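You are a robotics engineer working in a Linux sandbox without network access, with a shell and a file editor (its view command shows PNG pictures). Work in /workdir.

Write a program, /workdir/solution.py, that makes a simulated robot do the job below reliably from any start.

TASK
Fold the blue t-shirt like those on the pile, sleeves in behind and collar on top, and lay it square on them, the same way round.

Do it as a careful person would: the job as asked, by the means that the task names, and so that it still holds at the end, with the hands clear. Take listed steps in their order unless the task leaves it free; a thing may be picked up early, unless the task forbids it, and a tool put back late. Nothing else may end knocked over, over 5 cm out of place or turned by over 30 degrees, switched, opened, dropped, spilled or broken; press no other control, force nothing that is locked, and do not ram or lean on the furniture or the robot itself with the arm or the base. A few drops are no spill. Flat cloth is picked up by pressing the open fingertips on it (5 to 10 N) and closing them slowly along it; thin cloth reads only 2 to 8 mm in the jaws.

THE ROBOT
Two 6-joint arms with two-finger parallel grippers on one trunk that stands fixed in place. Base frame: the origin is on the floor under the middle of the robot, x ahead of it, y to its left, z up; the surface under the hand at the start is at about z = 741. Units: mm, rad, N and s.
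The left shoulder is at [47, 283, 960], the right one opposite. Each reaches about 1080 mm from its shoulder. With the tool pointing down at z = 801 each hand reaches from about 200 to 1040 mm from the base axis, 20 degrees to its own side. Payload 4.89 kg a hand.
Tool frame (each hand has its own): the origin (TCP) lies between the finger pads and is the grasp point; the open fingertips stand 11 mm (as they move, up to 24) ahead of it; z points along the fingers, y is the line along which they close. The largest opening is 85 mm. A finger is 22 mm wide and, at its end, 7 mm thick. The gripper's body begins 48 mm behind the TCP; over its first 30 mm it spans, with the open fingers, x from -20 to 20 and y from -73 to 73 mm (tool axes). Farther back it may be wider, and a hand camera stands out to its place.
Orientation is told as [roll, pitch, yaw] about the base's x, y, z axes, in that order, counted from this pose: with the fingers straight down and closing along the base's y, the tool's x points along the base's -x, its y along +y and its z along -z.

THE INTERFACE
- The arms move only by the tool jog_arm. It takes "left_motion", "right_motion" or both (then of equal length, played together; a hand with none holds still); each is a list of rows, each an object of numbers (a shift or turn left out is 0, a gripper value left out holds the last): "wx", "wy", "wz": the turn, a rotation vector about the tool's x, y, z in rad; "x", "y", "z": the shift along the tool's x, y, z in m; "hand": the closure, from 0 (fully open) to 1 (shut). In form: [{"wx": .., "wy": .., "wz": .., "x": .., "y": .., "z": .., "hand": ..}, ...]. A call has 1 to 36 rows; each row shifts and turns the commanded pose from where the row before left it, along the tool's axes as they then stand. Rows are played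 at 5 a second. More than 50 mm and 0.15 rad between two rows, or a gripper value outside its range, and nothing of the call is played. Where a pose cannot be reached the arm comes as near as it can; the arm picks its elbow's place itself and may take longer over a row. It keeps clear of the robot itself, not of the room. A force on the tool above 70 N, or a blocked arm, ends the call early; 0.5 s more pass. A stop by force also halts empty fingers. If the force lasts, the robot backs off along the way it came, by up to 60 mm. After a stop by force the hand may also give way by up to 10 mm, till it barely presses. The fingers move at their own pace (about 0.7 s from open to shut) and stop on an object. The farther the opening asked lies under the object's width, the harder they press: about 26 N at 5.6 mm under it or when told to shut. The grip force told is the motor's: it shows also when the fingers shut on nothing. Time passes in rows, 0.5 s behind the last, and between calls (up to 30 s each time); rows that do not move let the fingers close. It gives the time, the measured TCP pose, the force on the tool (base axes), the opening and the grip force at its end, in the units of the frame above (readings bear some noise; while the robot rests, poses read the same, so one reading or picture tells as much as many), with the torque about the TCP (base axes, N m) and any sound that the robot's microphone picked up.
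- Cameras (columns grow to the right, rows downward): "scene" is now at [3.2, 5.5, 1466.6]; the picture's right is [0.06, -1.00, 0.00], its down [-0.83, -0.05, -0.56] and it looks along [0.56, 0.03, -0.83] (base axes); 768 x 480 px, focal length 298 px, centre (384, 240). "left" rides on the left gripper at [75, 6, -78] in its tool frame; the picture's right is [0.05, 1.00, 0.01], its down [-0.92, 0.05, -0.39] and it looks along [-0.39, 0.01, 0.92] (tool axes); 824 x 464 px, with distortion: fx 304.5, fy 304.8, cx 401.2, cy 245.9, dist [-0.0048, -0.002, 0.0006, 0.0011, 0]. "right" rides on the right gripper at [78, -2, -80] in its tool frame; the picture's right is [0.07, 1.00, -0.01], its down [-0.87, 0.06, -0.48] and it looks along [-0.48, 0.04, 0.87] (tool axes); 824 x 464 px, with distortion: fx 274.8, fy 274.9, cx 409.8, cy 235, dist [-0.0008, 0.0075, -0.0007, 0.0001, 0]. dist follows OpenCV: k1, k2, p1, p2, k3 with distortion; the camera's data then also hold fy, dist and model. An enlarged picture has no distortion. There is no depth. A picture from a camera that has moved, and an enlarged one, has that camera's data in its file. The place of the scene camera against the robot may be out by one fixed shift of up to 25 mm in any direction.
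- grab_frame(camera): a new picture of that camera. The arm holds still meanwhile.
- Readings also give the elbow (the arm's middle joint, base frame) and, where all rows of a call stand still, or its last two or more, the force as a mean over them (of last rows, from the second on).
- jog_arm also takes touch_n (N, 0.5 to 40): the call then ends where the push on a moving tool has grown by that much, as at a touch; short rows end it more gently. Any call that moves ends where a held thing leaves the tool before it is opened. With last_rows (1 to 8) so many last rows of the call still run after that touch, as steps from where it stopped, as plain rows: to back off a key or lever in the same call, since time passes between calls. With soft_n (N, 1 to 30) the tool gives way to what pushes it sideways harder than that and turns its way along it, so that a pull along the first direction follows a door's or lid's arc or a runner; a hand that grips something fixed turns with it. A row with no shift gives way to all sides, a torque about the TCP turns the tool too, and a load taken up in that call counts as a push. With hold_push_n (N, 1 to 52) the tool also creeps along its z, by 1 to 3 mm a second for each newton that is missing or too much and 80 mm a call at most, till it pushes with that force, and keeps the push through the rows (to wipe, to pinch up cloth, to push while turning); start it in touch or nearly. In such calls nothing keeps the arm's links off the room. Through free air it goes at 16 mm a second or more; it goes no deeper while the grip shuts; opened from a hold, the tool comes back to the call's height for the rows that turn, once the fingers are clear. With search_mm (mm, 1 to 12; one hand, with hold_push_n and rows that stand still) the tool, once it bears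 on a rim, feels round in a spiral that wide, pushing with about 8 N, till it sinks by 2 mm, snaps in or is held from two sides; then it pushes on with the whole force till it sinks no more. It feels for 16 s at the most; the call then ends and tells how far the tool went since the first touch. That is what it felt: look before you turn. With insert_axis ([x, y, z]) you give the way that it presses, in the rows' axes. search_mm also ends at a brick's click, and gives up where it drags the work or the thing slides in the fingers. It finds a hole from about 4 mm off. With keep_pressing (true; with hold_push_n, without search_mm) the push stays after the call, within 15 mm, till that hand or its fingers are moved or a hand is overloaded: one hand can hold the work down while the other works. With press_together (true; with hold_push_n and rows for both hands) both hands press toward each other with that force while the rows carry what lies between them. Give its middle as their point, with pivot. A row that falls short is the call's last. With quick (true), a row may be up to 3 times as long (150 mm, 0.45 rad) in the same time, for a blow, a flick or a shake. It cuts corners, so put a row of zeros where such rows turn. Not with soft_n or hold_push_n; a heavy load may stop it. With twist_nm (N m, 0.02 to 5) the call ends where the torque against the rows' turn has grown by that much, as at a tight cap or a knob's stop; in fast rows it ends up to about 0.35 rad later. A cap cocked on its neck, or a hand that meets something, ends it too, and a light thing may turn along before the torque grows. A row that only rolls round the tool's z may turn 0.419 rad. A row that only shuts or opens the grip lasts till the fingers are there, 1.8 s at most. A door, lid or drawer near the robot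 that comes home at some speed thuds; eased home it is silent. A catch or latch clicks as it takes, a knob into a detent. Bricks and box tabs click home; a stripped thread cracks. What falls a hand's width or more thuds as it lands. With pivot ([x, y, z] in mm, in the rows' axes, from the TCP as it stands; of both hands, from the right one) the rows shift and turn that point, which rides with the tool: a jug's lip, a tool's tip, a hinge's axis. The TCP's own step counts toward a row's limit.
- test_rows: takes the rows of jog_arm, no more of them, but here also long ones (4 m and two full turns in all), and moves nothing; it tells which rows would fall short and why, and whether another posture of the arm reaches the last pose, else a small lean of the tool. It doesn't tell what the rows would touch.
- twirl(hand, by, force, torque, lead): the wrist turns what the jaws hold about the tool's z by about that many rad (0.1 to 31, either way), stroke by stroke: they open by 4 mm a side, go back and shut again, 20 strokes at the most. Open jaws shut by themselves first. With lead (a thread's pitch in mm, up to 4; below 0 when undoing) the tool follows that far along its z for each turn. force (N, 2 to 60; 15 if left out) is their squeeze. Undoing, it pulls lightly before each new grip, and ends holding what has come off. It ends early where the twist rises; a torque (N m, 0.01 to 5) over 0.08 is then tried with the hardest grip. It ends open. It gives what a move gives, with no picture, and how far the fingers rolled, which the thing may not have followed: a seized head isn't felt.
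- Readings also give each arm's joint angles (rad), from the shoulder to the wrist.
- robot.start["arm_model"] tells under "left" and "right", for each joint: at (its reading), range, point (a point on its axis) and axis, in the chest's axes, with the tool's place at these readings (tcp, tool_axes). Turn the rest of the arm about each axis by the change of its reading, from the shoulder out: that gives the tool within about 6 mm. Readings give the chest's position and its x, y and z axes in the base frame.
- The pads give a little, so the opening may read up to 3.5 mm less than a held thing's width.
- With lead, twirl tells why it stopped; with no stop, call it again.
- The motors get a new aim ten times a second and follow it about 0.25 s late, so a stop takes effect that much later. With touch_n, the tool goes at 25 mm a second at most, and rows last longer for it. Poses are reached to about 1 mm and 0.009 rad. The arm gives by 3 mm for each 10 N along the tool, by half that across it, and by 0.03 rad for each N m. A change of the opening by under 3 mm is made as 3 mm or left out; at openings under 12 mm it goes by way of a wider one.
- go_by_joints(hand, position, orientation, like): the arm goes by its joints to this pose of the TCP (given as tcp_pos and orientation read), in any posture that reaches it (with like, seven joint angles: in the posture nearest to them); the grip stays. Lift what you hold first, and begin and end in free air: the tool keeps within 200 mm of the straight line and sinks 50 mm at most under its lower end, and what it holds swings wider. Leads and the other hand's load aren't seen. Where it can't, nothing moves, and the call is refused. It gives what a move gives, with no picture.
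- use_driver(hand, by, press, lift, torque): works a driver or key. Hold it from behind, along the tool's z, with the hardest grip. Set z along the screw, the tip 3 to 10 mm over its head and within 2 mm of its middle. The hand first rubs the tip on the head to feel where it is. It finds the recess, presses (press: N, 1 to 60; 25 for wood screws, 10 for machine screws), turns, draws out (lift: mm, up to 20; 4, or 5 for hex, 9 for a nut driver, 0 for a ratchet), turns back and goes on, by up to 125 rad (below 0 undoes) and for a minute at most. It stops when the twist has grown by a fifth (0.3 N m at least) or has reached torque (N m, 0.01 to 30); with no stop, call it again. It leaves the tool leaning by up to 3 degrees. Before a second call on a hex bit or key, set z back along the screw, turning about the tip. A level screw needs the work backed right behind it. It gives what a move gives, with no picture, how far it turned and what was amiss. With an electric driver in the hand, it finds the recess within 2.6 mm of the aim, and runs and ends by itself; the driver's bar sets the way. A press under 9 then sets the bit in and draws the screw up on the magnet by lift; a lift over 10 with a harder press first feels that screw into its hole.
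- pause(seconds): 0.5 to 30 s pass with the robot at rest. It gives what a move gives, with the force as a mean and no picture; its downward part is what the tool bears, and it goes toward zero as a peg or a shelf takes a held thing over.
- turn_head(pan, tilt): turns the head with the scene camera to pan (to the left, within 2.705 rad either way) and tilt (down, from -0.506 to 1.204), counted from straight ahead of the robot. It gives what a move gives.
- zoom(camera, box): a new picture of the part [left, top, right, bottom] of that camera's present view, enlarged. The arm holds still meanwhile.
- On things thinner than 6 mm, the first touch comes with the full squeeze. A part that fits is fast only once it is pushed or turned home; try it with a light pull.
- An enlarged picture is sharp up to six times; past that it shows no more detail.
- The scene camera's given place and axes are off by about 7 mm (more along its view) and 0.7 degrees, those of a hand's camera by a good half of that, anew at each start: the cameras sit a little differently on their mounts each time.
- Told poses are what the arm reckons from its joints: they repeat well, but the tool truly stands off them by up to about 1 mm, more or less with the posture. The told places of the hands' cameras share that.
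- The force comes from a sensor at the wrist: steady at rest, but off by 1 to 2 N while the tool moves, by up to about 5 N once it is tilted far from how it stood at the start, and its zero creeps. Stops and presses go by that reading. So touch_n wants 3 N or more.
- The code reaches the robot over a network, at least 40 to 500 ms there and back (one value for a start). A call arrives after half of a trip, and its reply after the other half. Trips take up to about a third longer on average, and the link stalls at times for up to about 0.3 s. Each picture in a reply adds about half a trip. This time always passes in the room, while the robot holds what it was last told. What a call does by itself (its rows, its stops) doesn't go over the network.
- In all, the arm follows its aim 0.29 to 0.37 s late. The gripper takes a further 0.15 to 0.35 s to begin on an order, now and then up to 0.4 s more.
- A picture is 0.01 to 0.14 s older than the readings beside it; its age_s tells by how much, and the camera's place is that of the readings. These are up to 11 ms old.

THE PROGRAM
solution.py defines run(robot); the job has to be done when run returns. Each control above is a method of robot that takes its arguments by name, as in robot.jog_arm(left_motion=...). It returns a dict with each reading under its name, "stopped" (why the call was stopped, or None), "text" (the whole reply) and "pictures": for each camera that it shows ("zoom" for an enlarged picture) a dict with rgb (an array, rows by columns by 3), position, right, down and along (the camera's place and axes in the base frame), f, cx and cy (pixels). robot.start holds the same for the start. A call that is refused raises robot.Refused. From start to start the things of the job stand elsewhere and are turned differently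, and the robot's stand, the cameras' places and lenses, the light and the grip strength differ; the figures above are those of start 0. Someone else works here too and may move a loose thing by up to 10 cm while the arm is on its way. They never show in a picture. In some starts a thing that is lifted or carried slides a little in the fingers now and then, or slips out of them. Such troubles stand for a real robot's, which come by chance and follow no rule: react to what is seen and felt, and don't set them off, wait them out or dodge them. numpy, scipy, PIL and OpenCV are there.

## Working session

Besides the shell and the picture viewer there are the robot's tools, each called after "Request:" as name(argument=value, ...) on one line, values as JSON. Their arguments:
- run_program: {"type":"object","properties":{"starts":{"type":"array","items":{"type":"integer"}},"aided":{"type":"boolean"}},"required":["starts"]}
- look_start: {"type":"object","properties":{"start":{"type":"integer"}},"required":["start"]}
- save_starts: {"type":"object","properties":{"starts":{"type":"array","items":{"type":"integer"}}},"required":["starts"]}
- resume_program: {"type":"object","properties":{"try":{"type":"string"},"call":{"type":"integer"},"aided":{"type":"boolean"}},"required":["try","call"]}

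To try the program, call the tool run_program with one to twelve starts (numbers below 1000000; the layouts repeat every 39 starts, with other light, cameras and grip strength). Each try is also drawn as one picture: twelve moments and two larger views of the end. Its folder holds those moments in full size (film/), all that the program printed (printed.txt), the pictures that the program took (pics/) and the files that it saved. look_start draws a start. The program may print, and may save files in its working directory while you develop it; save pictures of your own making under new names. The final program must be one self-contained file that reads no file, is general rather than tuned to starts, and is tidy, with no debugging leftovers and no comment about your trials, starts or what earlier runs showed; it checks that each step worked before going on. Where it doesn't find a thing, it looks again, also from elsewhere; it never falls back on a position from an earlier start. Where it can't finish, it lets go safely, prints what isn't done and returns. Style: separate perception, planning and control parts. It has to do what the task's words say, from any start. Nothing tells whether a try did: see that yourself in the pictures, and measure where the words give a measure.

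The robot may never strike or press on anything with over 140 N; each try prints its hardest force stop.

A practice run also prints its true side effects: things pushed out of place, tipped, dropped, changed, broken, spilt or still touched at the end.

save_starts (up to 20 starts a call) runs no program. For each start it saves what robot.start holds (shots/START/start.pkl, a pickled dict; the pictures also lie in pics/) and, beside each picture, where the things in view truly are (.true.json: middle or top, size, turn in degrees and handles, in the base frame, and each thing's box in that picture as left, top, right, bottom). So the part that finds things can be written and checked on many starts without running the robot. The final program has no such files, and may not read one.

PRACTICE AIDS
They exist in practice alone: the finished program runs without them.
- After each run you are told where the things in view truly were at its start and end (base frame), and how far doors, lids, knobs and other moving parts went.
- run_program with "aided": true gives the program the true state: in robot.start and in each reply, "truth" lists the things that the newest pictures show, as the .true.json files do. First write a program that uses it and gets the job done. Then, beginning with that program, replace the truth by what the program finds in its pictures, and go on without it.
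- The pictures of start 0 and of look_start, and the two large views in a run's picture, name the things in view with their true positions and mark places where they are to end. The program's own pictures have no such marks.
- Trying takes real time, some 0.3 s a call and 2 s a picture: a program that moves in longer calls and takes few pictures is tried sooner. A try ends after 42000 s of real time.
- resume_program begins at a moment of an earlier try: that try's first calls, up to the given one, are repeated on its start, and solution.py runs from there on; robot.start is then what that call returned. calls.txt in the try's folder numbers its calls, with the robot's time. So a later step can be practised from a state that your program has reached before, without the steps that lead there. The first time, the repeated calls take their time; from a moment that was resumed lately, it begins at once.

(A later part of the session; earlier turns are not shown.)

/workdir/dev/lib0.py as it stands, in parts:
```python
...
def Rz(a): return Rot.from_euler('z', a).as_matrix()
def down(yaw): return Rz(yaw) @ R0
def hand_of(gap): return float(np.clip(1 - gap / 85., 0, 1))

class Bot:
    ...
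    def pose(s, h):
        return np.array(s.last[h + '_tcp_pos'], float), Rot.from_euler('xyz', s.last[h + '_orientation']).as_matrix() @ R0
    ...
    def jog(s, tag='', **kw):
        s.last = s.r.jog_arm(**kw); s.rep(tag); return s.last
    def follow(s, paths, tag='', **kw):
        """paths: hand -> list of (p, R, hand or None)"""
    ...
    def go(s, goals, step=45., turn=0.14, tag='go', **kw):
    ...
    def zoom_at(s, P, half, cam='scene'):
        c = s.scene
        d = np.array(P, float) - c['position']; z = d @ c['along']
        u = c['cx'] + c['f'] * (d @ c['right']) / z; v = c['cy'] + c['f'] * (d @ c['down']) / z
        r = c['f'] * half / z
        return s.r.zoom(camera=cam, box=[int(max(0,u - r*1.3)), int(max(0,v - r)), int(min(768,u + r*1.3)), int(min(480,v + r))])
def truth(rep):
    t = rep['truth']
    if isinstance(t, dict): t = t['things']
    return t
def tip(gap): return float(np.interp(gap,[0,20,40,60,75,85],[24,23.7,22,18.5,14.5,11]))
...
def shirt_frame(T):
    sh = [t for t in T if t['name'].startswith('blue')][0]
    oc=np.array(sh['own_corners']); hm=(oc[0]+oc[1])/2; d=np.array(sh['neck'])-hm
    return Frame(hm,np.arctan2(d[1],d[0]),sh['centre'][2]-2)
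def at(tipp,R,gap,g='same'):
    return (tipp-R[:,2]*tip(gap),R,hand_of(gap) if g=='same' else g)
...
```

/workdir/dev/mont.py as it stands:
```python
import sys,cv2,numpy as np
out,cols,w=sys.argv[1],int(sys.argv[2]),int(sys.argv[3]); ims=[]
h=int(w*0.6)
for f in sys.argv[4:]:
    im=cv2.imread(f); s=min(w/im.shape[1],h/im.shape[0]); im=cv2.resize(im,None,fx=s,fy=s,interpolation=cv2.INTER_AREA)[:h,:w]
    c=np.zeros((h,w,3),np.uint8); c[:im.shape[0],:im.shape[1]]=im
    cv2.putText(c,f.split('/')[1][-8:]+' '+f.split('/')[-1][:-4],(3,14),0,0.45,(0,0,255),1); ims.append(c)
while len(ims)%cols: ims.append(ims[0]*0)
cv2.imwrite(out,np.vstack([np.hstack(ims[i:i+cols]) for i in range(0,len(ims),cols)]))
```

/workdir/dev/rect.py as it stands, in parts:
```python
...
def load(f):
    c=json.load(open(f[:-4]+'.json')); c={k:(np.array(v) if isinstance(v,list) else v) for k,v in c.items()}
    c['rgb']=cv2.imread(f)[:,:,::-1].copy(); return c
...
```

View /workdir/pics/a.png

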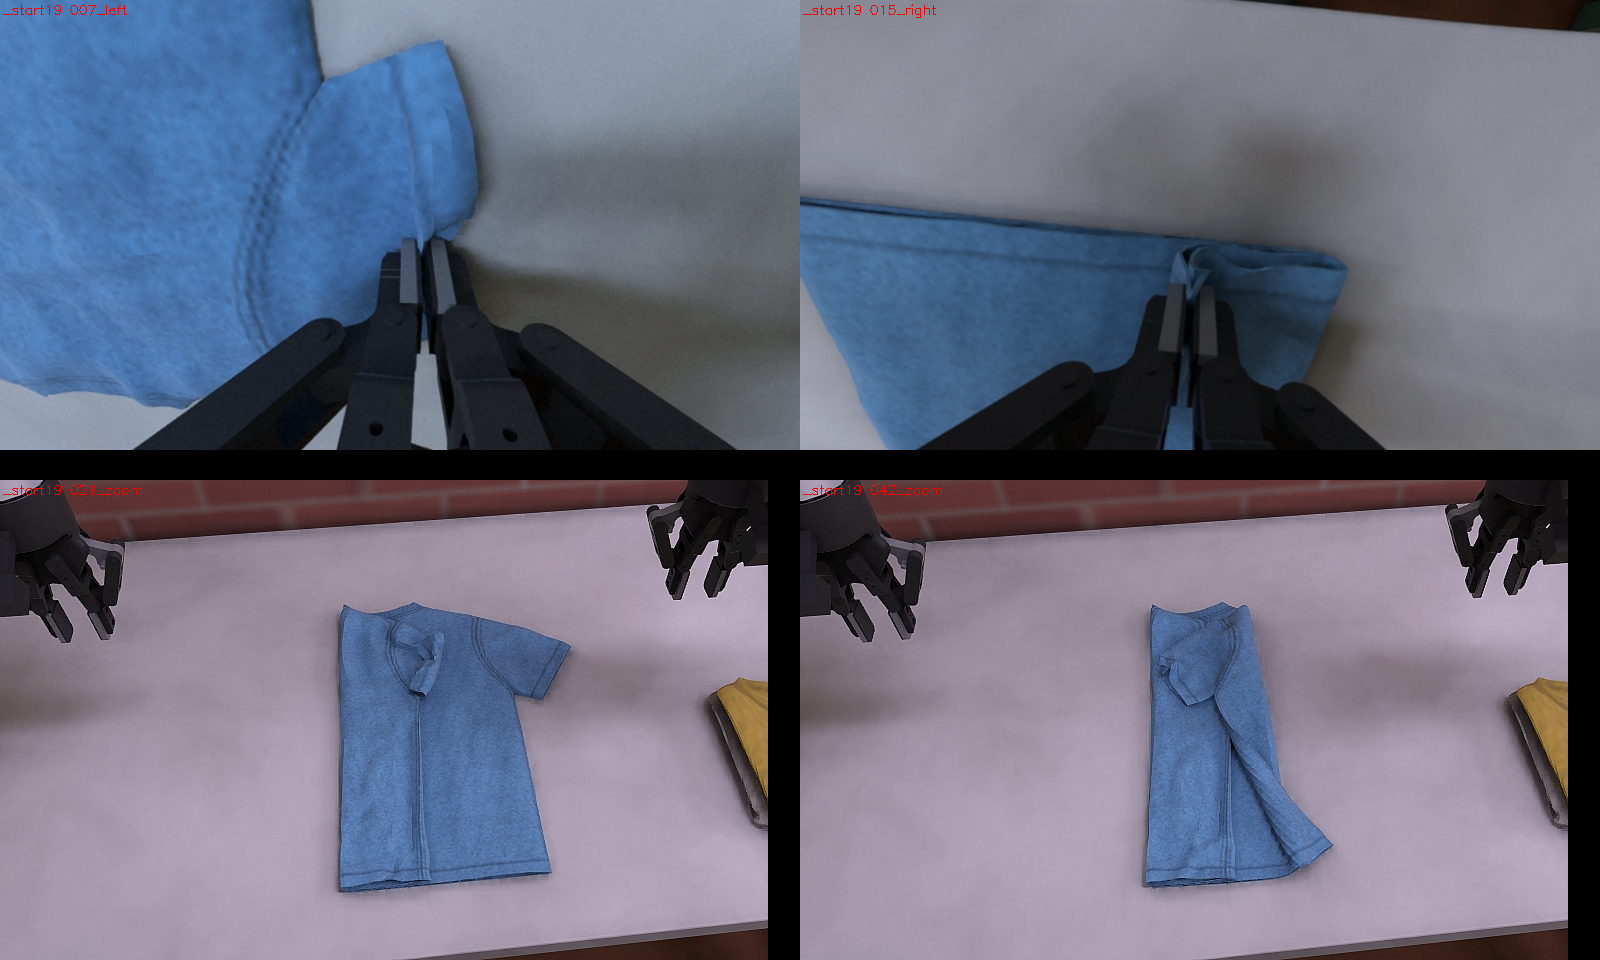

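```bash
cd /workdir; cat >> dev/lib0.py <<'EOF'
UP=np.array([0,0,1.])
def unit(v): return v/np.linalg.norm(v)
def jaw(out,yaw_near,lean=0.):
    """tool closing along out; lean>0 puts the wrist toward out"""
    y=np.arctan2(out[1],out[0])-np.pi/2
    y=y+np.pi*np.round((yaw_near-y)/np.pi)
    return Rot.from_rotvec(np.cross(UP,out)*lean).as_matrix()@down(y)
def by_inner(p,out,R,gap):
    """pose that has the inner pad's tip at p"""
    y=R[:,1]*np.sign(R[:,1]@out)
    return at(p+y*gap/2,R,gap)
def inner_of(b,h,out):
    p,R=b.pose(h); gap=b.last[h+'_finger_gap']; y=R[:,1]*np.sign(R[:,1]@out)
    return p+R[:,2]*tip(gap)-y*gap/2
def edge_pinch(b,G,gap=44,lean=0.04,force=7,n=10,h0=6):
    R={h:jaw(g['out'],g['yaw'],lean) for h,g in G.items()}
    b.go({h:by_inner(g['p']+UP*50,g['out'],R[h],gap) for h,g in G.items()})
    b.go({h:by_inner(g['p']+UP*h0,g['out'],R[h],gap) for h,g in G.items()},step=15)
    b.jog('press',**{h+'_motion':[{}]*4 for h in G},hold_push_n=force)
    P={h:inner_of(b,h,g['out']) for h,g in G.items()}
    print('inner',{h:np.round(P[h]-G[h]['p'],1) for h in G})
    b.follow({h:[by_inner(P[h],g['out'],b.pose(h)[1],x) for x in list(np.linspace(gap,0,n+1)[1:])+[0]] for h,g in G.items()},'close')
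    return R,P
def carry(b,G,R,P,rise=0.8,n=12):
    paths={}
    for h,g in G.items():
        d=g['to']-P[h]; r=np.linalg.norm(d[:2])/2; e=unit(d*[1,1,0]); path=[]
        for t in np.linspace(0,np.pi,n+1)[1:]:
            Q=Rot.from_rotvec(np.cross(UP,g.get('out2',e))*g['tilt']*np.clip((t-0.5)/2.4,0,1)).as_matrix()@Rz(g.get('turn',0)*t/np.pi)@R[h]
            path.append(at(P[h]+d*(1-np.cos(t))/2+UP*rise*r*np.sin(t),Q,0))
        paths[h]=path
    b.follow(paths,'arc')
def release(b,G,sweep=30,gap=36):
    paths={}
    for h,g in G.items():
        e=g.get('out2',unit((g['to']-g['p'])*[1,1,0])); Q=b.pose(h)[1]; p=inner_of(b,h,e)
        path=[by_inner(p,e,Q,x) for x in (0,gap/2,gap)]
        path=[(a,c,hand_of(gap)) for a,c,_ in path]
        path+=[by_inner(p+e*sweep*k/3,e,Q,gap) for k in (1,2,3)]
        path+=[by_inner(p+e*(sweep+5*k)+UP*25*k,e,Q,gap) for k in (1,2)]
        paths[h]=path
    b.follow(paths,'release')
def park(b): b.go({'left':([550,300,1000],down(0),None),'right':([550,-300,1000],down(0),None)})
def show(b,F,r):
    for t in truth(r):
        if t['name'].startswith('blue'):
            f=lambda P:np.round((np.array(P)-F.o)@np.array([F.u,F.v,UP]).T).tolist()
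            print('TRUTH own',f(t['own_corners']),'neck',f(t['neck']),'corners',f(t['corners']),'top',t['top_z']-F.o[2])
EOF
cat > dev/e3.py <<'EOF'
def run(robot):
    b = Bot(robot); b.scene = robot.start['pictures']['scene']
    F = shirt_frame(truth(robot.start))
    vf=94
    for s,far,near in ((1,'left','right'),(-1,'right','left')):
        a=np.radians(32)
        out=F.v*s*np.cos(a)-F.u*np.sin(a); out2=-F.v*s*np.cos(a)-F.u*np.sin(a)
        al=F.u*np.cos(a)+F.v*s*np.sin(a)
        p=F.P(346,252*s)-al*(22 if s==1 else 45)-out*34
        mir=lambda p:p-2*F.v*((p-F.o)@F.v-s*vf)
        G={far:dict(p=p,out=out,out2=out2,turn=-2*a*s,yaw=F.a,to=mir(p)+UP*(13 if s==1 else 17),tilt=0.5),
           near:dict(p=F.P(30,131*s),out=F.v*s,yaw=F.a,to=mir(F.P(30,131*s))+UP*13,tilt=0.3)}
        R,P=edge_pinch(b,G)
        robot.grab_frame(camera=far)
        carry(b,G,R,P)
        robot.grab_frame(camera=far)
        release(b,G)
        park(b)
        show(b,F,b.zoom_at(F.P(220,0,0),260))
    G={h:dict(p=F.P(35,66*s),out=-F.u,yaw=F.a-s*np.pi/2,to=F.P(440-35,66*s,24),tilt=0.0) for h,s in (('left',1),('right',-1))}
    R,P=edge_pinch(b,G,lean=0.08,h0=9)
    robot.grab_frame(camera='right')
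    carry(b,G,R,P,rise=0.6,n=18)
    robot.grab_frame(camera='right')
    release(b,G)
    robot.grab_frame(camera='right')
    park(b)
    show(b,F,b.zoom_at(F.P(320,0,0),170))
EOF
cat dev/lib0.py dev/e3.py > solution.py
```

```text
(no output)
```

Request:
run_program(starts=[19,16], aided=true)

```text
start 19: the program ran to its end; ended at 62 s after 31 calls; force stops 0; side effects: none; picture: runs/005_start19/film.png
truly, at the start (base frame, mm): blue t-shirt middle [596.0, 2.0, 749.0], its own corners (two of the hem, then the upper outer ends) [[364.0, -164.0, 748.0], [364.0, 169.0, 749.0], [711.0, 254.0, 749.0], [709.0, -250.0, 749.0]], the middle of its top edge [798.0, 2.0, 748.0], 100% lying open; folded t-shirt middle [490.0, -485.0, 776.0]; folded t-shirt middle [496.0, -478.0, 757.0]
truly, at the end (base frame, mm): blue t-shirt middle [689.0, 13.0, 762.0], its own corners (two of the hem, then the upper outer ends) [[803.0, -18.0, 748.0], [817.0, 27.0, 748.0], [714.0, 0.0, 765.0], [724.0, 62.0, 760.0]], the middle of its top edge [778.0, 18.0, 748.0], 23% lying open; folded t-shirt middle [490.0, -485.0, 776.0]; folded t-shirt middle [496.0, -478.0, 757.0]
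] gap 4.0 gf 18.4 None
arc        t=33.8 rt=271 | l [393.5, -47.1, 782.1] [-0.258, -0.007, -0.002] F[1.8, 1.3, 1.6] gap 3.6 gf 15.4 | r [683.3, 23.2, 785.6] [-0.458, -0.003, 0.559] F[-0.2, -0.6, 0.0] gap 4.0 gf 17.6 None
release    t=36.6 rt=304 | l [394.0, 8.3, 826.2] [-0.258, -0.007, -0.002] F[0.6, 1.0, 0.3] gap 36.4 gf 0.0 | r [654.1, 67.8, 826.6] [-0.458, -0.003, 0.559] F[0.7, -0.7, -1.1] gap 36.0 gf 0.2 None
go         t=39.5 rt=306 | l [550.5, 300.6, 999.8] [-0.007, 0.004, -0.004] F[-0.1, 0.1, 0.4] gap 36.4 gf 0.1 | r [551.1, -300.3, 999.9] [0.005, -0.003, 0.005] F[0.5, -0.1, -0.4] gap 36.0 gf 0.0 None
TRUTH own [[-2.0, -16.0, 14.0], [9.0, 41.0, 16.0], [340.0, -5.0, 18.0], [348.0, 58.0, 17.0]] neck [406.0, 14.0, 1.0] corners [[2.0, 83.0, 11.0], [-12.0, -48.0, 8.0], [426.0, -37.0, 1.0], [417.0, 70.0, 1.0]] top 34.0
go         t=43.2 rt=309 | l [376.5, 68.2, 814.0] [0.082, 0.009, -1.565] F[0.7, 0.7, 0.9] gap 44.4 gf 0.0 | r [374.8, -63.6, 815.7] [-0.077, 0.005, 1.569] F[0.7, -0.5, 0.0] gap 44.0 gf 0.0 None
go         t=44.7 rt=313 | l [375.2, 67.8, 776.0] [0.077, -0.005, -1.578] F[0.2, 0.1, 1.0] gap 44.4 gf 0.0 | r [376.3, -63.7, 775.4] [-0.077, 0.001, 1.567] F[0.6, 0.0, 0.6] gap 44.0 gf 0.1 None
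press      t=46.4 rt=327 | l [375.5, 68.1, 770.4] [0.079, -0.005, -1.578] F[0.0, -0.1, 4.0] gap 44.8 gf 0.8 | r [376.9, -63.6, 770.2] [-0.073, 0.002, 1.568] F[-0.6, -1.6, 9.2] gap 44.0 gf 2.1 None
inner {'left': array([ 0.4, -0.6,  4.1]), 'right': array([ 1.5, -0.2,  3.6])}
close      t=49.5 rt=360 | l [397.9, 68.2, 775.2] [0.079, -0.007, -1.576] F[-0.9, 0.2, 3.3] gap 4.4 gf 28.7 | r [398.1, -64.2, 771.7] [-0.079, -0.002, 1.567] F[-0.1, -0.3, 0.4] gap 1.6 gf 23.1 None
arc        t=54.5 rt=422 | l [767.2, 68.3, 793.9] [0.08, 0.003, -1.569] F[-0.6, -0.1, 1.4] gap 4.4 gf 27.9 | r [767.7, -63.7, 795.9] [-0.079, -0.002, 1.567] F[0.3, -0.3, -0.1] gap 1.6 gf 23.0 None
release    t=57.5 rt=451 | l [823.8, 68.5, 842.4] [0.08, 0.003, -1.569] F[-0.1, 0.5, 0.3] gap 36.4 gf 0.0 | r [824.4, -63.1, 844.8] [-0.079, -0.002, 1.567] F[0.4, 0.2, -0.6] gap 36.8 gf 0.0 None
go         t=61.2 rt=454 | l [549.5, 299.6, 1000.7] [0.0, -0.003, 0.002] F[0.3, -0.2, 0.9] gap 36.4 gf 0.0 | r [550.9, -301.0, 999.9] [0.0, -0.002, 0.0] F[0.4, -0.2, -0.4] gap 36.8 gf 0.0 None
TRUTH own [[439.0, -20.0, 1.0], [453.0, 25.0, 1.0], [350.0, -2.0, 18.0], [360.0, 60.0, 13.0]] neck [414.0, 16.0, 1.0] corners [[224.0, 79.0, 11.0], [232.0, -62.0, 18.0], [443.0, -58.0, 15.0], [444.0, 82.0, 12.0]] top 43.0

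start 16: the program ran to its end; ended at 59 s after 31 calls; force stops 0; side effects: none; picture: runs/005_start16/film.png
truly, at the start (base frame, mm): blue t-shirt middle [551.0, -19.0, 732.0], its own corners (two of the hem, then the upper outer ends) [[317.0, -183.0, 732.0], [321.0, 150.0, 732.0], [668.0, 232.0, 733.0], [662.0, -272.0, 733.0]], the middle of its top edge [753.0, -21.0, 732.0], 100% lying open; folded t-shirt middle [416.0, -444.0, 760.0]; folded t-shirt middle [413.0, -437.0, 740.0]
truly, at the end (base frame, mm): blue t-shirt middle [643.0, 4.0, 748.0], its own corners (two of the hem, then the upper outer ends) [[607.0, -3.0, 777.0], [772.0, 13.0, 732.0], [675.0, -24.0, 748.0], [697.0, 38.0, 741.0]], the middle of its top edge [743.0, -19.0, 732.0], 21% lying open; folded t-shirt middle [416.0, -444.0, 760.0]; folded t-shirt middle [413.0, -437.0, 740.0]
-0.6, 3.7] gap 3.4 gf 47.9 None
arc        t=33.1 rt=269 | l [347.9, -67.8, 765.2] [-0.256, 0.002, -0.011] F[0.0, -0.4, 1.8] gap 3.0 gf 68.7 | r [639.3, 0.5, 769.2] [-0.463, -0.003, 0.55] F[0.7, -1.3, 1.0] gap 3.4 gf 47.4 None
release    t=35.8 rt=302 | l [348.4, -11.4, 809.1] [-0.258, 0.0, -0.011] F[-0.9, -0.2, -0.5] gap 36.5 gf 0.0 | r [610.9, 46.2, 810.0] [-0.461, -0.004, 0.548] F[1.3, -1.4, -0.2] gap 36.5 gf 0.0 None
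go         t=38.7 rt=307 | l [549.4, 299.2, 1000.2] [0.0, -0.005, 0.0] F[-0.5, 0.0, -0.2] gap 36.5 gf 0.0 | r [550.2, -300.2, 1000.4] [0.0, 0.002, -0.002] F[0.0, 0.6, 0.2] gap 36.5 gf 0.1 None
TRUTH own [[-5.0, -33.0, 16.0], [-1.0, 52.0, 22.0], [334.0, -4.0, 18.0], [344.0, 61.0, 20.0]] neck [401.0, 14.0, 2.0] corners [[-9.0, -45.0, 4.0], [419.0, -37.0, 2.0], [397.0, 85.0, 4.0], [-1.0, 92.0, 13.0]] top 35.0
go         t=42.1 rt=310 | l [329.9, 50.6, 800.2] [0.081, 0.003, -1.588] F[0.0, 0.0, 0.5] gap 44.5 gf 0.0 | r [329.6, -83.0, 798.7] [-0.08, 0.002, 1.562] F[0.6, -0.3, 0.3] gap 44.5 gf 0.1 None
go         t=43.4 rt=315 | l [331.2, 49.4, 758.3] [0.079, -0.005, -1.578] F[-0.6, 0.0, 0.6] gap 44.5 gf 0.1 | r [329.8, -83.0, 758.5] [-0.079, 0.0, 1.558] F[0.6, -0.3, 0.6] gap 44.5 gf 0.0 None
press      t=44.9 rt=328 | l [331.9, 49.4, 754.2] [0.081, -0.005, -1.578] F[-0.7, -0.4, 3.6] gap 44.5 gf 0.0 | r [331.0, -83.1, 753.8] [-0.075, 0.0, 1.559] F[-0.9, -1.1, 8.9] gap 44.8 gf 1.0 None
inner {'left': array([ 1.1, -0. ,  4.9]), 'right': array([ 1.6, -0.5,  4.4])}
close      t=47.9 rt=366 | l [353.4, 48.9, 758.5] [0.08, -0.007, -1.576] F[-1.5, -0.3, 2.9] gap 6.5 gf 42.5 | r [352.4, -83.2, 755.6] [-0.084, -0.002, 1.558] F[0.0, 0.5, 0.2] gap 0.0 gf 54.9 None
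arc        t=52.4 rt=420 | l [723.6, 45.2, 775.2] [0.079, 0.002, -1.58] F[-0.5, -0.4, 1.0] gap 6.5 gf 42.4 | r [721.6, -85.2, 777.0] [-0.077, -0.003, 1.565] F[0.3, -0.2, 0.4] gap 0.0 gf 55.4 None
release    t=55.0 rt=450 | l [778.5, 44.2, 824.4] [0.079, 0.002, -1.58] F[-0.2, 0.0, -0.1] gap 36.5 gf 0.1 | r [779.8, -85.7, 826.0] [-0.077, -0.003, 1.567] F[0.4, -0.4, -0.2] gap 36.1 gf 0.0 None
go         t=58.3 rt=456 | l [550.4, 299.7, 1001.3] [0.002, 0.0, -0.002] F[0.0, 0.0, 0.1] gap 36.5 gf 0.2 | r [549.2, -299.5, 1000.5] [0.002, 0.0, -0.009] F[0.1, -0.2, -0.3] gap 36.1 gf 0.0 None
TRUTH own [[288.0, 16.0, 47.0], [453.0, 34.0, 2.0], [356.0, -4.0, 18.0], [377.0, 58.0, 11.0]] neck [424.0, 2.0, 2.0] corners [[225.0, -34.0, 16.0], [436.0, -50.0, 2.0], [453.0, 74.0, 5.0], [245.0, 101.0, 21.0]] top 62.0
```

```bash
cd /workdir; cut -c1-230 runs/005_start19/printed.txt | sed -n '3,15p'; python3 dev/mont.py pics/a.png 4 500 runs/005_start19/pics/0{0[1-9],[1-9]?}*.png runs/005_start16/pics/*zoom.png
```

```text
press      t=6.8 rt=19 | l [698.1, 232.5, 771.3] [-0.04, -0.005, 0.557] F[-0.6, 0.0, 6.4] gap 44.8 gf 0.2 | r [394.3, 156.3, 769.2] [-0.04, 0.0, -0.003] F[-1.1, -1.6, 8.8] gap 44.4 gf 1.3 None
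inner {'left': array([ 0.9, -0.8,  4.1]), 'right': array([ 0.1, -0.2,  1.9])}
close      t=9.9 rt=55 | l [709.6, 213.3, 773.1] [-0.035, -0.003, 0.56] F[-0.4, 1.4, 2.9] gap 3.2 gf 53.2 | r [395.4, 134.6, 772.5] [-0.042, -0.004, 0.002] F[0.3, 1.3, 6.1] gap 3.6 gf 12.1 None
arc        t=13.7 rt=108 | l [703.1, -30.2, 783.2] [0.457, -0.01, -0.559] F[-2.2, -0.7, -0.7] gap 3.2 gf 52.7 | r [393.4, 52.0, 780.6] [0.26, 0.004, -0.005] F[1.2, -0.3, 1.2] gap 3.6 gf 11.7 None
release    t=16.9 rt=139 | l [674.6, -75.4, 823.9] [0.457, -0.01, -0.567] F[-1.2, -1.0, -1.4] gap 36.0 gf 0.0 | r [393.1, -3.2, 824.8] [0.26, 0.004, -0.005] F[0.3, 0.3, -0.4] gap 35.6 gf 0.0 None
go         t=19.9 rt=141 | l [547.8, 298.4, 1000.9] [-0.001, 0.0, 0.007] F[0.6, 0.0, -0.1] gap 36.0 gf 0.0 | r [550.3, -299.7, 999.3] [0.005, 0.002, 0.0] F[0.4, 0.0, -0.5] gap 35.6 gf 0.3 None
TRUTH own [[-1.0, -182.0, 1.0], [7.0, 4.0, 16.0], [342.0, -66.0, 21.0], [336.0, -268.0, 1.0]] neck [414.0, -34.0, 1.0] corners [[-1.0, -182.0, 1.0], [336.0, -268.0, 1.0], [420.0, 35.0, 5.0], [-7.0, 43.0, 12.0]] top 33.0
go         t=23.7 rt=144 | l [392.6, -150.7, 815.8] [0.045, 0.007, 0.0] F[0.0, 0.5, -0.2] gap 44.0 gf 0.0 | r [677.3, -216.9, 816.8] [0.037, -0.009, -0.555] F[0.1, 0.0, 0.2] gap 43.6 gf 0.0 None
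go         t=25.2 rt=148 | l [394.3, -151.4, 774.3] [0.044, -0.002, 0.0] F[0.0, 0.1, 0.4] gap 44.0 gf 0.0 | r [677.6, -216.8, 773.7] [0.04, 0.003, -0.564] F[0.2, 0.2, 0.5] gap 43.6 gf 0.0 None
press      t=26.9 rt=166 | l [394.8, -152.0, 770.1] [0.033, -0.005, -0.002] F[-1.7, 0.7, 6.8] gap 44.4 gf 1.1 | r [677.9, -216.6, 770.9] [0.037, 0.002, -0.565] F[-0.7, 0.1, 7.8] gap 44.0 gf 0.8 None
inner {'right': array([ 0.4, -0.1,  3.4]), 'left': array([ 1.1, -0.6,  2.6])}
close      t=30.0 rt=214 | l [395.2, -129.9, 772.2] [0.038, -0.005, -0.002] F[-0.1, -1.6, 4.4] gap 3.6 gf 15.4 | r [689.8, -198.1, 773.2] [0.036, 0.002, -0.567] F[-0.3, -0.7, 2.8] gap 4.0 gf 18.4 None
arc        t=33.8 rt=271 | l [393.5, -47.1, 782.1] [-0.258, -0.007, -0.002] F[1.8, 1.3, 1.6] gap 3.6 gf 15.4 | r [683.3, 23.2, 785.6] [-0.458, -0.003, 0.559] F[-0.2, -0.6, 0.0] gap 4.0 gf 17.6 None
```

View /workdir/pics/a.png

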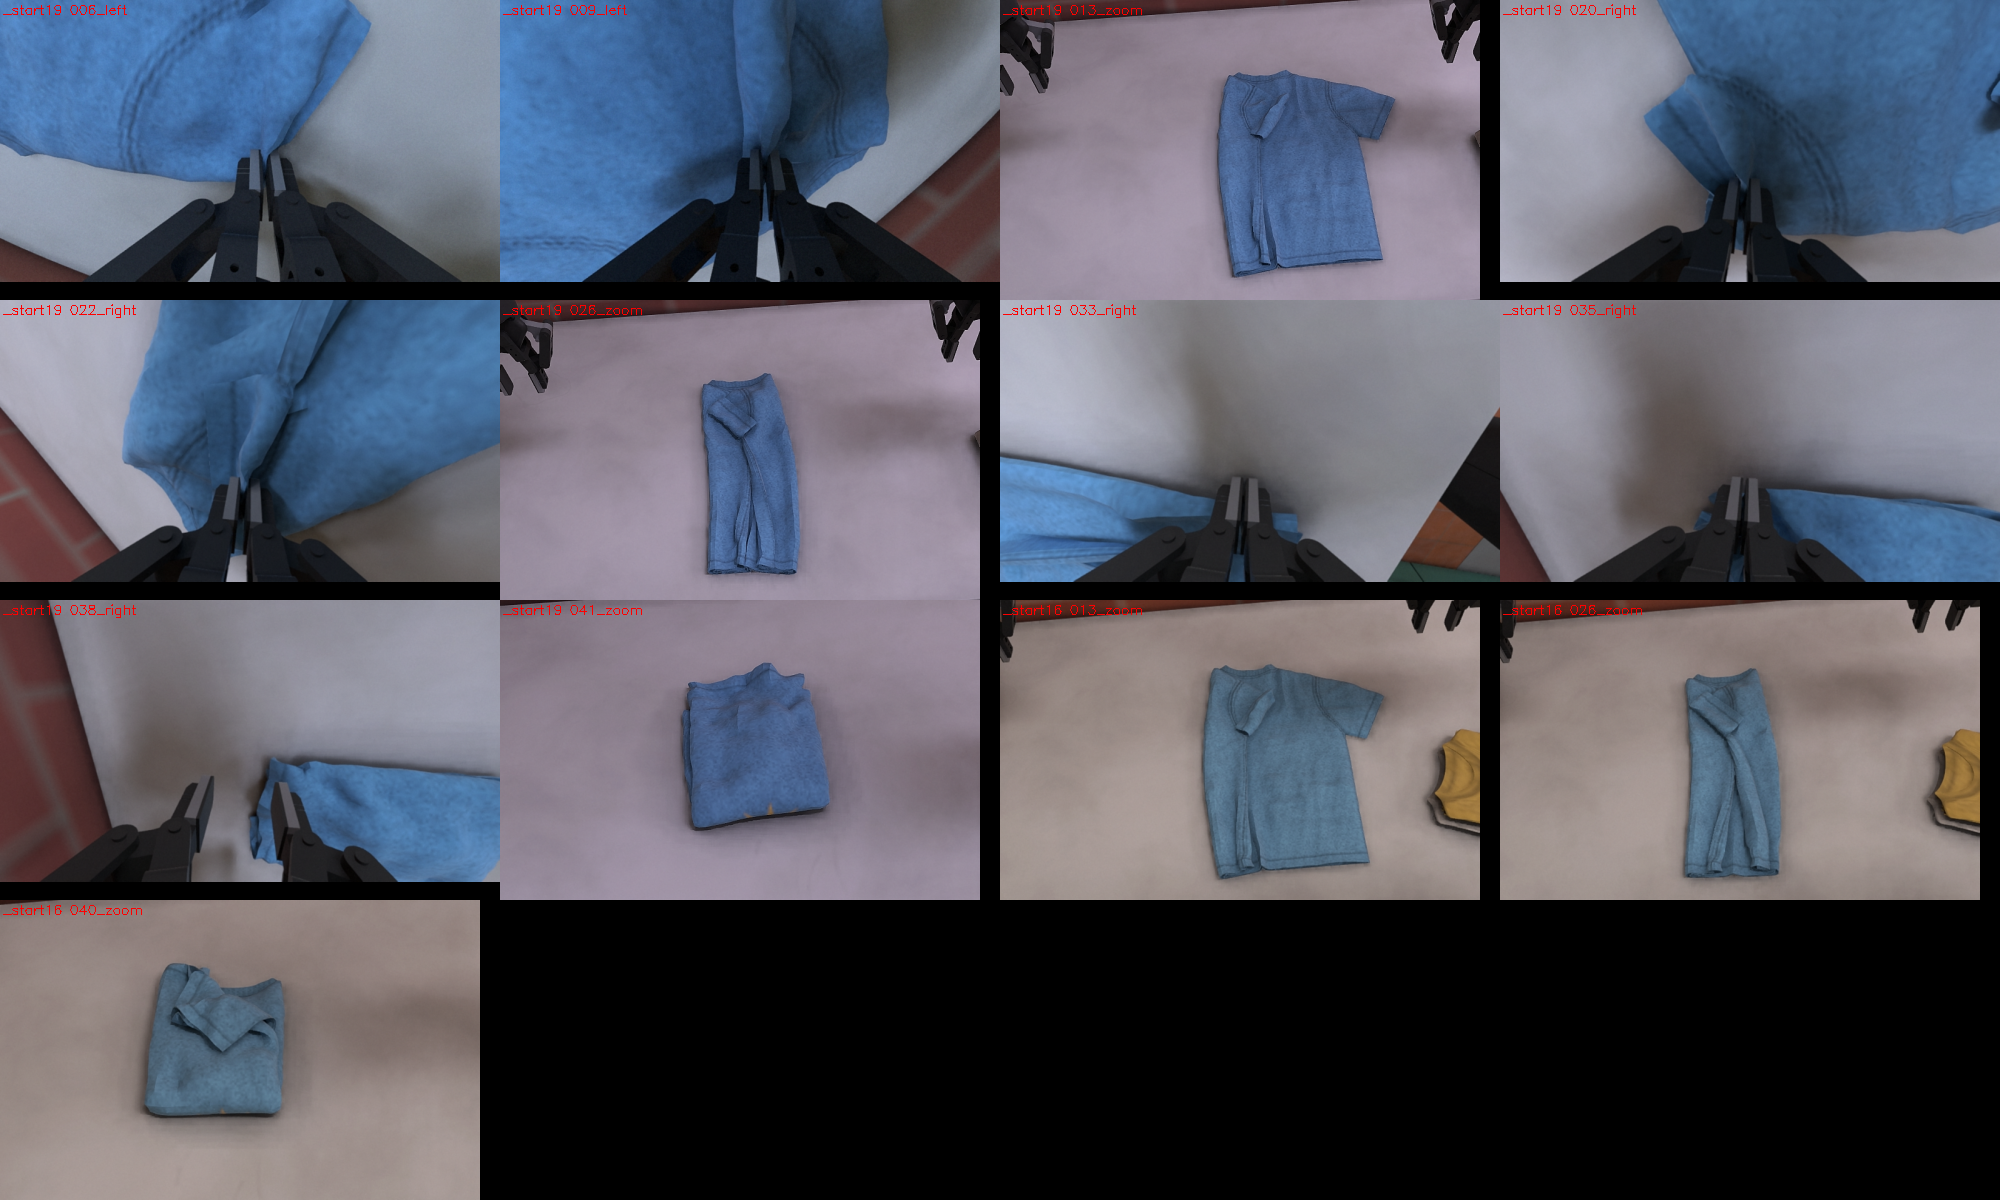

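```bash
cd /workdir; python3 - <<'EOF' >> dev/lib0.py
import json
d={}
for i in range(20):
    import pickle
    s=pickle.load(open(f'shots/{i}/start.pkl','rb')); d[i]=s['left_tcp_pos'][:2]
print('KEYS=',d)
print("def which(robot): return min(KEYS,key=lambda i:np.linalg.norm(np.array(KEYS[i])-robot.start['left_tcp_pos'][:2]))")
EOF
cat >> dev/lib0.py <<'EOF'
import builtins
_log=open('log.txt','w')
def print(*a): builtins.print(*a,file=_log,flush=True)
def release2(b,G,gap=20,sweep=25,climb=0.3):
    b.jog('open',**{h+'_motion':[{'hand':hand_of(gap),'z':-1e-4},{},{}] for h in G})
    paths={}
    for h,g in G.items():
        e=g.get('out2',unit((g['to']-g['p'])*[1,1,0])); p,Q=b.pose(h)
        d=(e+UP*climb)*sweep
        paths[h]=[(p+d*k/2,Q,None) for k in (1,2)]+[(p+d+UP*40,Q,None)]
    b.follow(paths,'release')
EOF
cat > dev/e4.py <<'EOF'
V={19:dict(bite=35,al=22,h=25,tilt=.5),
   16:dict(bite=25,al=16,h=25,tilt=.5),
   9:dict(bite=25,al=16,h=25,tilt=.9),
   18:dict(bite=25,al=55,h=25,tilt=.9),
   11:dict(bite=18,al=16,h=25,tilt=.5),
   5:dict(bite=18,al=55,h=25,tilt=.5),
   7:dict(bite=25,al=55,h=25,tilt=.5),
   15:dict(bite=25,al=16,h=25,tilt=0.),
   13:dict(bite=25,al=16,h=45,tilt=0.3),
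   8:dict(bite=25,al=85,h=25,tilt=0.3),
   1:dict(bite=13,al=16,h=25,tilt=0.3),
   4:dict(bite=18,al=35,h=35,tilt=0.9),
}
def run(robot):
    b = Bot(robot); b.scene = robot.start['pictures']['scene']
    F = shirt_frame(truth(robot.start)); v=V[which(robot)]; print(v)
    import os; print(os.getcwd())
    vf=92
    for s,far,near in ((1,'left','right'),):
        a=np.radians(32)
        out=F.v*s*np.cos(a)-F.u*np.sin(a); out2=-F.v*s*np.cos(a)-F.u*np.sin(a)
        al=F.u*np.cos(a)+F.v*s*np.sin(a)
        p=F.P(346,252*s)-al*v['al']-out*v['bite']
        q=F.P(30,(166.5-v['bite'])*s)
        mir=lambda p:p-2*F.v*((p-F.o)@F.v-s*vf)
        G={far:dict(p=p,out=out,out2=out2,turn=2*a*s,yaw=F.a,to=mir(p)+UP*v['h'],tilt=v['tilt']),
           near:dict(p=q,out=F.v*s,yaw=F.a,to=mir(q)+UP*20,tilt=v['tilt'])}
        G[far]['turn']=-2*a*s
        R,P=edge_pinch(b,G,gap=v['bite']+8,n=7); show(b,F,b.last)
        carry(b,G,R,P,n=10); show(b,F,b.last)
        release2(b,G); show(b,F,b.last)
        park(b)
        show(b,F,b.zoom_at(F.P(220,0,0),240))
EOF
cat dev/lib0.py dev/e4.py > solution.py
```

```text
(no output)
```

Request:
run_program(starts=[19,16,9,18,11,5,7,15,13,8,1,4], aided=true)

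```text
start 19: the program ran to its end; ended at 19 s after 9 calls; force stops 0; side effects: none; picture: runs/006_start19/film.png
truly, at the start (base frame, mm): blue t-shirt middle [596.0, 2.0, 749.0], its own corners (two of the hem, then the upper outer ends) [[364.0, -164.0, 748.0], [364.0, 169.0, 749.0], [711.0, 254.0, 749.0], [709.0, -250.0, 749.0]], the middle of its top edge [798.0, 2.0, 748.0], 100% lying open; folded t-shirt middle [490.0, -485.0, 776.0]; folded t-shirt middle [496.0, -478.0, 757.0]
truly, at the end (base frame, mm): blue t-shirt middle [594.0, -31.0, 751.0], its own corners (two of the hem, then the upper outer ends) [[361.0, -159.0, 748.0], [373.0, 42.0, 766.0], [721.0, -37.0, 774.0], [708.0, -248.0, 748.0]], the middle of its top edge [796.0, 5.0, 748.0], 77% lying open; folded t-shirt middle [490.0, -485.0, 776.0]; folded t-shirt middle [496.0, -478.0, 757.0]

start 16: the program ran to its end; ended at 18 s after 9 calls; force stops 0; side effects: none; picture: runs/006_start16/film.png
truly, at the start (base frame, mm): blue t-shirt middle [551.0, -19.0, 732.0], its own corners (two of the hem, then the upper outer ends) [[317.0, -183.0, 732.0], [321.0, 150.0, 732.0], [668.0, 232.0, 733.0], [662.0, -272.0, 733.0]], the middle of its top edge [753.0, -21.0, 732.0], 100% lying open; folded t-shirt middle [416.0, -444.0, 760.0]; folded t-shirt middle [413.0, -437.0, 740.0]
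truly, at the end (base frame, mm): blue t-shirt middle [547.0, -51.0, 735.0], its own corners (two of the hem, then the upper outer ends) [[314.0, -177.0, 732.0], [322.0, 8.0, 745.0], [678.0, -64.0, 756.0], [659.0, -269.0, 732.0]], the middle of its top edge [750.0, -18.0, 732.0], 76% lying open; folded t-shirt middle [416.0, -444.0, 760.0]; folded t-shirt middle [413.0, -437.0, 740.0]

start 9: the program crashed; ended at 9 s after 5 calls; force stops 0; side effects: kid tee is still touched; picture: runs/006_start9/film.png
truly, at the start (base frame, mm): blue t-shirt middle [539.0, 126.0, 751.0], its own corners (two of the hem, then the upper outer ends) [[299.0, -28.0, 751.0], [317.0, 305.0, 751.0], [667.0, 372.0, 752.0], [640.0, -132.0, 751.0]], the middle of its top edge [741.0, 116.0, 751.0], 100% lying open; folded t-shirt middle [484.0, -365.0, 779.0]; folded t-shirt middle [490.0, -360.0, 759.0]
truly, at the end (base frame, mm): blue t-shirt middle [538.0, 129.0, 751.0], its own corners (two of the hem, then the upper outer ends) [[296.0, -22.0, 751.0], [330.0, 289.0, 757.0], [676.0, 350.0, 751.0], [637.0, -129.0, 752.0]], the middle of its top edge [740.0, 118.0, 751.0], 100% lying open
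Traceback (most recent call last):
  File "solution.py", line 164, in run
    carry(b,G,R,P,n=10); show(b,F,b.last)
    ~~~~~^^^^^^^^^^^^^^
  File "solution.py", line 105, in carry
    b.follow(paths,'arc')
    ~~~~~~~~^^^^^^^^^^^^^
  File "solution.py", line 34, in follow
    s.jog(tag, **{h + '_motion': r[i:i + 36] for h, r in rows.items()}, **kw)
    ~~~~~^^^^^^^^^^^^^^^^^^^^^^^^^^^^^^^^^^^^^^^^^^^^^^^^^^^^^^^^^^^^^^^^^^^^
  File "solution.py", line 18, in jog
    s.last = s.r.jog_arm(**kw); s.rep(tag); return s.last
             ~~~~~~~~~~~^^^^^^
Refused: row 3 steps farther than a row can; nothing moved

start 18: the program crashed; ended at 8 s after 5 calls; force stops 0; side effects: kid tee is still touched; picture: runs/006_start18/film.png
truly, at the start (base frame, mm): blue t-shirt middle [576.0, 121.0, 737.0], its own corners (two of the hem, then the upper outer ends) [[352.0, -55.0, 737.0], [337.0, 277.0, 737.0], [679.0, 378.0, 738.0], [702.0, -126.0, 738.0]], the middle of its top edge [778.0, 130.0, 737.0], 100% lying open; folded t-shirt middle [521.0, -335.0, 765.0]; folded t-shirt middle [522.0, -327.0, 745.0]
truly, at the end (base frame, mm): blue t-shirt middle [575.0, 122.0, 738.0], its own corners (two of the hem, then the upper outer ends) [[348.0, -50.0, 737.0], [349.0, 259.0, 744.0], [679.0, 368.0, 743.0], [697.0, -125.0, 738.0]], the middle of its top edge [777.0, 130.0, 737.0], 100% lying open
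Traceback (most recent call last):
  File "solution.py", line 164, in run
    carry(b,G,R,P,n=10); show(b,F,b.last)
    ~~~~~^^^^^^^^^^^^^^
  File "solution.py", line 105, in carry
    b.follow(paths,'arc')
    ~~~~~~~~^^^^^^^^^^^^^
  File "solution.py", line 34, in follow
    s.jog(tag, **{h + '_motion': r[i:i + 36] for h, r in rows.items()}, **kw)
    ~~~~~^^^^^^^^^^^^^^^^^^^^^^^^^^^^^^^^^^^^^^^^^^^^^^^^^^^^^^^^^^^^^^^^^^^^
  File "solution.py", line 18, in jog
    s.last = s.r.jog_arm(**kw); s.rep(tag); return s.last
             ~~~~~~~~~~~^^^^^^
Refused: row 3 steps farther than a row can; nothing moved

start 11: the program ran to its end; ended at 20 s after 9 calls; force stops 0; side effects: none; picture: runs/006_start11/film.png
truly, at the start (base frame, mm): blue t-shirt middle [594.0, 64.0, 752.0], its own corners (two of the hem, then the upper outer ends) [[370.0, -112.0, 752.0], [356.0, 221.0, 752.0], [699.0, 321.0, 753.0], [719.0, -183.0, 753.0]], the middle of its top edge [797.0, 72.0, 752.0], 100% lying open; folded t-shirt middle [537.0, -325.0, 780.0]; folded t-shirt middle [546.0, -325.0, 760.0]
truly, at the end (base frame, mm): blue t-shirt middle [584.0, 56.0, 754.0], its own corners (two of the hem, then the upper outer ends) [[367.0, -117.0, 752.0], [367.0, 84.0, 769.0], [644.0, 302.0, 753.0], [719.0, -177.0, 753.0]], the middle of its top edge [786.0, 82.0, 752.0], 93% lying open; folded t-shirt middle [537.0, -325.0, 780.0]; folded t-shirt middle [546.0, -325.0, 760.0]

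start 5: the program ran to its end; ended at 17 s after 9 calls; force stops 0; side effects: none; picture: runs/006_start5/film.png
truly, at the start (base frame, mm): blue t-shirt middle [605.0, 47.0, 743.0], its own corners (two of the hem, then the upper outer ends) [[385.0, -136.0, 743.0], [362.0, 196.0, 743.0], [701.0, 307.0, 744.0], [737.0, -197.0, 744.0]], the middle of its top edge [807.0, 61.0, 742.0], 100% lying open; folded t-shirt middle [514.0, -296.0, 771.0]; folded t-shirt middle [521.0, -291.0, 751.0]
truly, at the end (base frame, mm): blue t-shirt middle [603.0, 15.0, 746.0], its own corners (two of the hem, then the upper outer ends) [[384.0, -132.0, 742.0], [375.0, 67.0, 752.0], [723.0, 12.0, 756.0], [737.0, -192.0, 742.0]], the middle of its top edge [799.0, 68.0, 742.0], 76% lying open; folded t-shirt middle [514.0, -296.0, 771.0]; folded t-shirt middle [521.0, -291.0, 751.0]

start 7: the program ran to its end; ended at 22 s after 9 calls; force stops 0; side effects: none; picture: runs/006_start7/film.png
truly, at the start (base frame, mm): blue t-shirt middle [608.0, 49.0, 740.0], its own corners (two of the hem, then the upper outer ends) [[392.0, -138.0, 739.0], [362.0, 194.0, 740.0], [699.0, 311.0, 740.0], [745.0, -192.0, 740.0]], the middle of its top edge [810.0, 68.0, 739.0], 100% lying open; folded t-shirt middle [521.0, -420.0, 767.0]; folded t-shirt middle [527.0, -414.0, 748.0]
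truly, at the end (base frame, mm): blue t-shirt middle [608.0, 18.0, 742.0], its own corners (two of the hem, then the upper outer ends) [[389.0, -132.0, 739.0], [381.0, 62.0, 752.0], [724.0, 5.0, 753.0], [741.0, -190.0, 740.0]], the middle of its top edge [807.0, 70.0, 739.0], 78% lying open; folded t-shirt middle [521.0, -420.0, 767.0]; folded t-shirt middle [527.0, -414.0, 748.0]

start 15: the program ran to its end; ended at 19 s after 9 calls; force stops 0; side effects: none; picture: runs/006_start15/film.png
truly, at the start (base frame, mm): blue t-shirt middle [559.0, -37.0, 743.0], its own corners (two of the hem, then the upper outer ends) [[306.0, -168.0, 743.0], [354.0, 162.0, 743.0], [709.0, 196.0, 744.0], [635.0, -303.0, 744.0]], the middle of its top edge [760.0, -66.0, 743.0], 100% lying open; folded t-shirt middle [399.0, -475.0, 771.0]; folded t-shirt middle [408.0, -474.0, 751.0]
truly, at the end (base frame, mm): blue t-shirt middle [549.0, -69.0, 746.0], its own corners (two of the hem, then the upper outer ends) [[301.0, -161.0, 743.0], [334.0, 15.0, 758.0], [670.0, -107.0, 763.0], [631.0, -298.0, 744.0]], the middle of its top edge [754.0, -61.0, 743.0], 76% lying open; folded t-shirt middle [399.0, -475.0, 771.0]; folded t-shirt middle [408.0, -474.0, 751.0]

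start 13: the program ran to its end; ended at 18 s after 9 calls; force stops 0; side effects: none; picture: runs/006_start13/film.png
truly, at the start (base frame, mm): blue t-shirt middle [573.0, -57.0, 737.0], its own corners (two of the hem, then the upper outer ends) [[382.0, -269.0, 736.0], [312.0, 56.0, 737.0], [632.0, 214.0, 737.0], [739.0, -279.0, 737.0]], the middle of its top edge [771.0, -14.0, 736.0], 100% lying open; folded t-shirt middle [400.0, -441.0, 764.0]; folded t-shirt middle [402.0, -433.0, 745.0]
truly, at the end (base frame, mm): blue t-shirt middle [579.0, -93.0, 739.0], its own corners (two of the hem, then the upper outer ends) [[379.0, -265.0, 736.0], [346.0, -81.0, 750.0], [708.0, -66.0, 751.0], [736.0, -277.0, 737.0]], the middle of its top edge [769.0, -12.0, 736.0], 75% lying open; folded t-shirt middle [400.0, -441.0, 764.0]; folded t-shirt middle [402.0, -433.0, 745.0]

start 8: the program ran to its end; ended at 19 s after 9 calls; force stops 0; side effects: none; picture: runs/006_start8/film.png
truly, at the start (base frame, mm): blue t-shirt middle [574.0, -53.0, 743.0], its own corners (two of the hem, then the upper outer ends) [[349.0, -228.0, 743.0], [336.0, 104.0, 743.0], [679.0, 204.0, 744.0], [699.0, -300.0, 744.0]], the middle of its top edge [777.0, -45.0, 743.0], 100% lying open; folded t-shirt middle [460.0, -479.0, 771.0]; folded t-shirt middle [468.0, -480.0, 751.0]
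truly, at the end (base frame, mm): blue t-shirt middle [573.0, -85.0, 746.0], its own corners (two of the hem, then the upper outer ends) [[346.0, -223.0, 743.0], [348.0, -35.0, 758.0], [693.0, -52.0, 760.0], [695.0, -298.0, 744.0]], the middle of its top edge [774.0, -43.0, 743.0], 77% lying open; folded t-shirt middle [460.0, -479.0, 771.0]; folded t-shirt middle [468.0, -480.0, 751.0]

start 1: the program ran to its end; ended at 19 s after 9 calls; force stops 0; side effects: none; picture: runs/006_start1/film.png
truly, at the start (base frame, mm): blue t-shirt middle [513.0, -63.0, 752.0], its own corners (two of the hem, then the upper outer ends) [[298.0, -252.0, 751.0], [266.0, 80.0, 752.0], [603.0, 199.0, 752.0], [651.0, -303.0, 752.0]], the middle of its top edge [715.0, -44.0, 751.0], 100% lying open; folded t-shirt middle [501.0, -539.0, 779.0]; folded t-shirt middle [509.0, -537.0, 759.0]
truly, at the end (base frame, mm): blue t-shirt middle [504.0, -73.0, 754.0], its own corners (two of the hem, then the upper outer ends) [[295.0, -253.0, 751.0], [283.0, -58.0, 769.0], [548.0, 168.0, 752.0], [648.0, -299.0, 753.0]], the middle of its top edge [706.0, -38.0, 751.0], 92% lying open; folded t-shirt middle [501.0, -539.0, 779.0]; folded t-shirt middle [509.0, -537.0, 759.0]

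start 4: the program crashed; ended at 8 s after 5 calls; force stops 0; side effects: kid tee is still touched; picture: runs/006_start4/film.png
truly, at the start (base frame, mm): blue t-shirt middle [541.0, 160.0, 738.0], its own corners (two of the hem, then the upper outer ends) [[371.0, -69.0, 738.0], [271.0, 249.0, 738.0], [576.0, 434.0, 738.0], [720.0, -47.0, 737.0]], the middle of its top edge [735.0, 219.0, 737.0], 100% lying open; folded t-shirt middle [452.0, -364.0, 766.0]; folded t-shirt middle [450.0, -356.0, 746.0]
truly, at the end (base frame, mm): blue t-shirt middle [538.0, 161.0, 738.0], its own corners (two of the hem, then the upper outer ends) [[362.0, -63.0, 737.0], [280.0, 236.0, 744.0], [594.0, 417.0, 739.0], [717.0, -48.0, 738.0]], the middle of its top edge [732.0, 219.0, 737.0], 100% lying open
Traceback (most recent call last):
  File "solution.py", line 164, in run
    carry(b,G,R,P,n=10); show(b,F,b.last)
    ~~~~~^^^^^^^^^^^^^^
  File "solution.py", line 105, in carry
    b.follow(paths,'arc')
    ~~~~~~~~^^^^^^^^^^^^^
  File "solution.py", line 34, in follow
    s.jog(tag, **{h + '_motion': r[i:i + 36] for h, r in rows.items()}, **kw)
    ~~~~~^^^^^^^^^^^^^^^^^^^^^^^^^^^^^^^^^^^^^^^^^^^^^^^^^^^^^^^^^^^^^^^^^^^^
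  File "solution.py", line 18, in jog
    s.last = s.r.jog_arm(**kw); s.rep(tag); return s.last
             ~~~~~~~~~~~^^^^^^
Refused: row 3 steps farther than a row can; nothing moved
```

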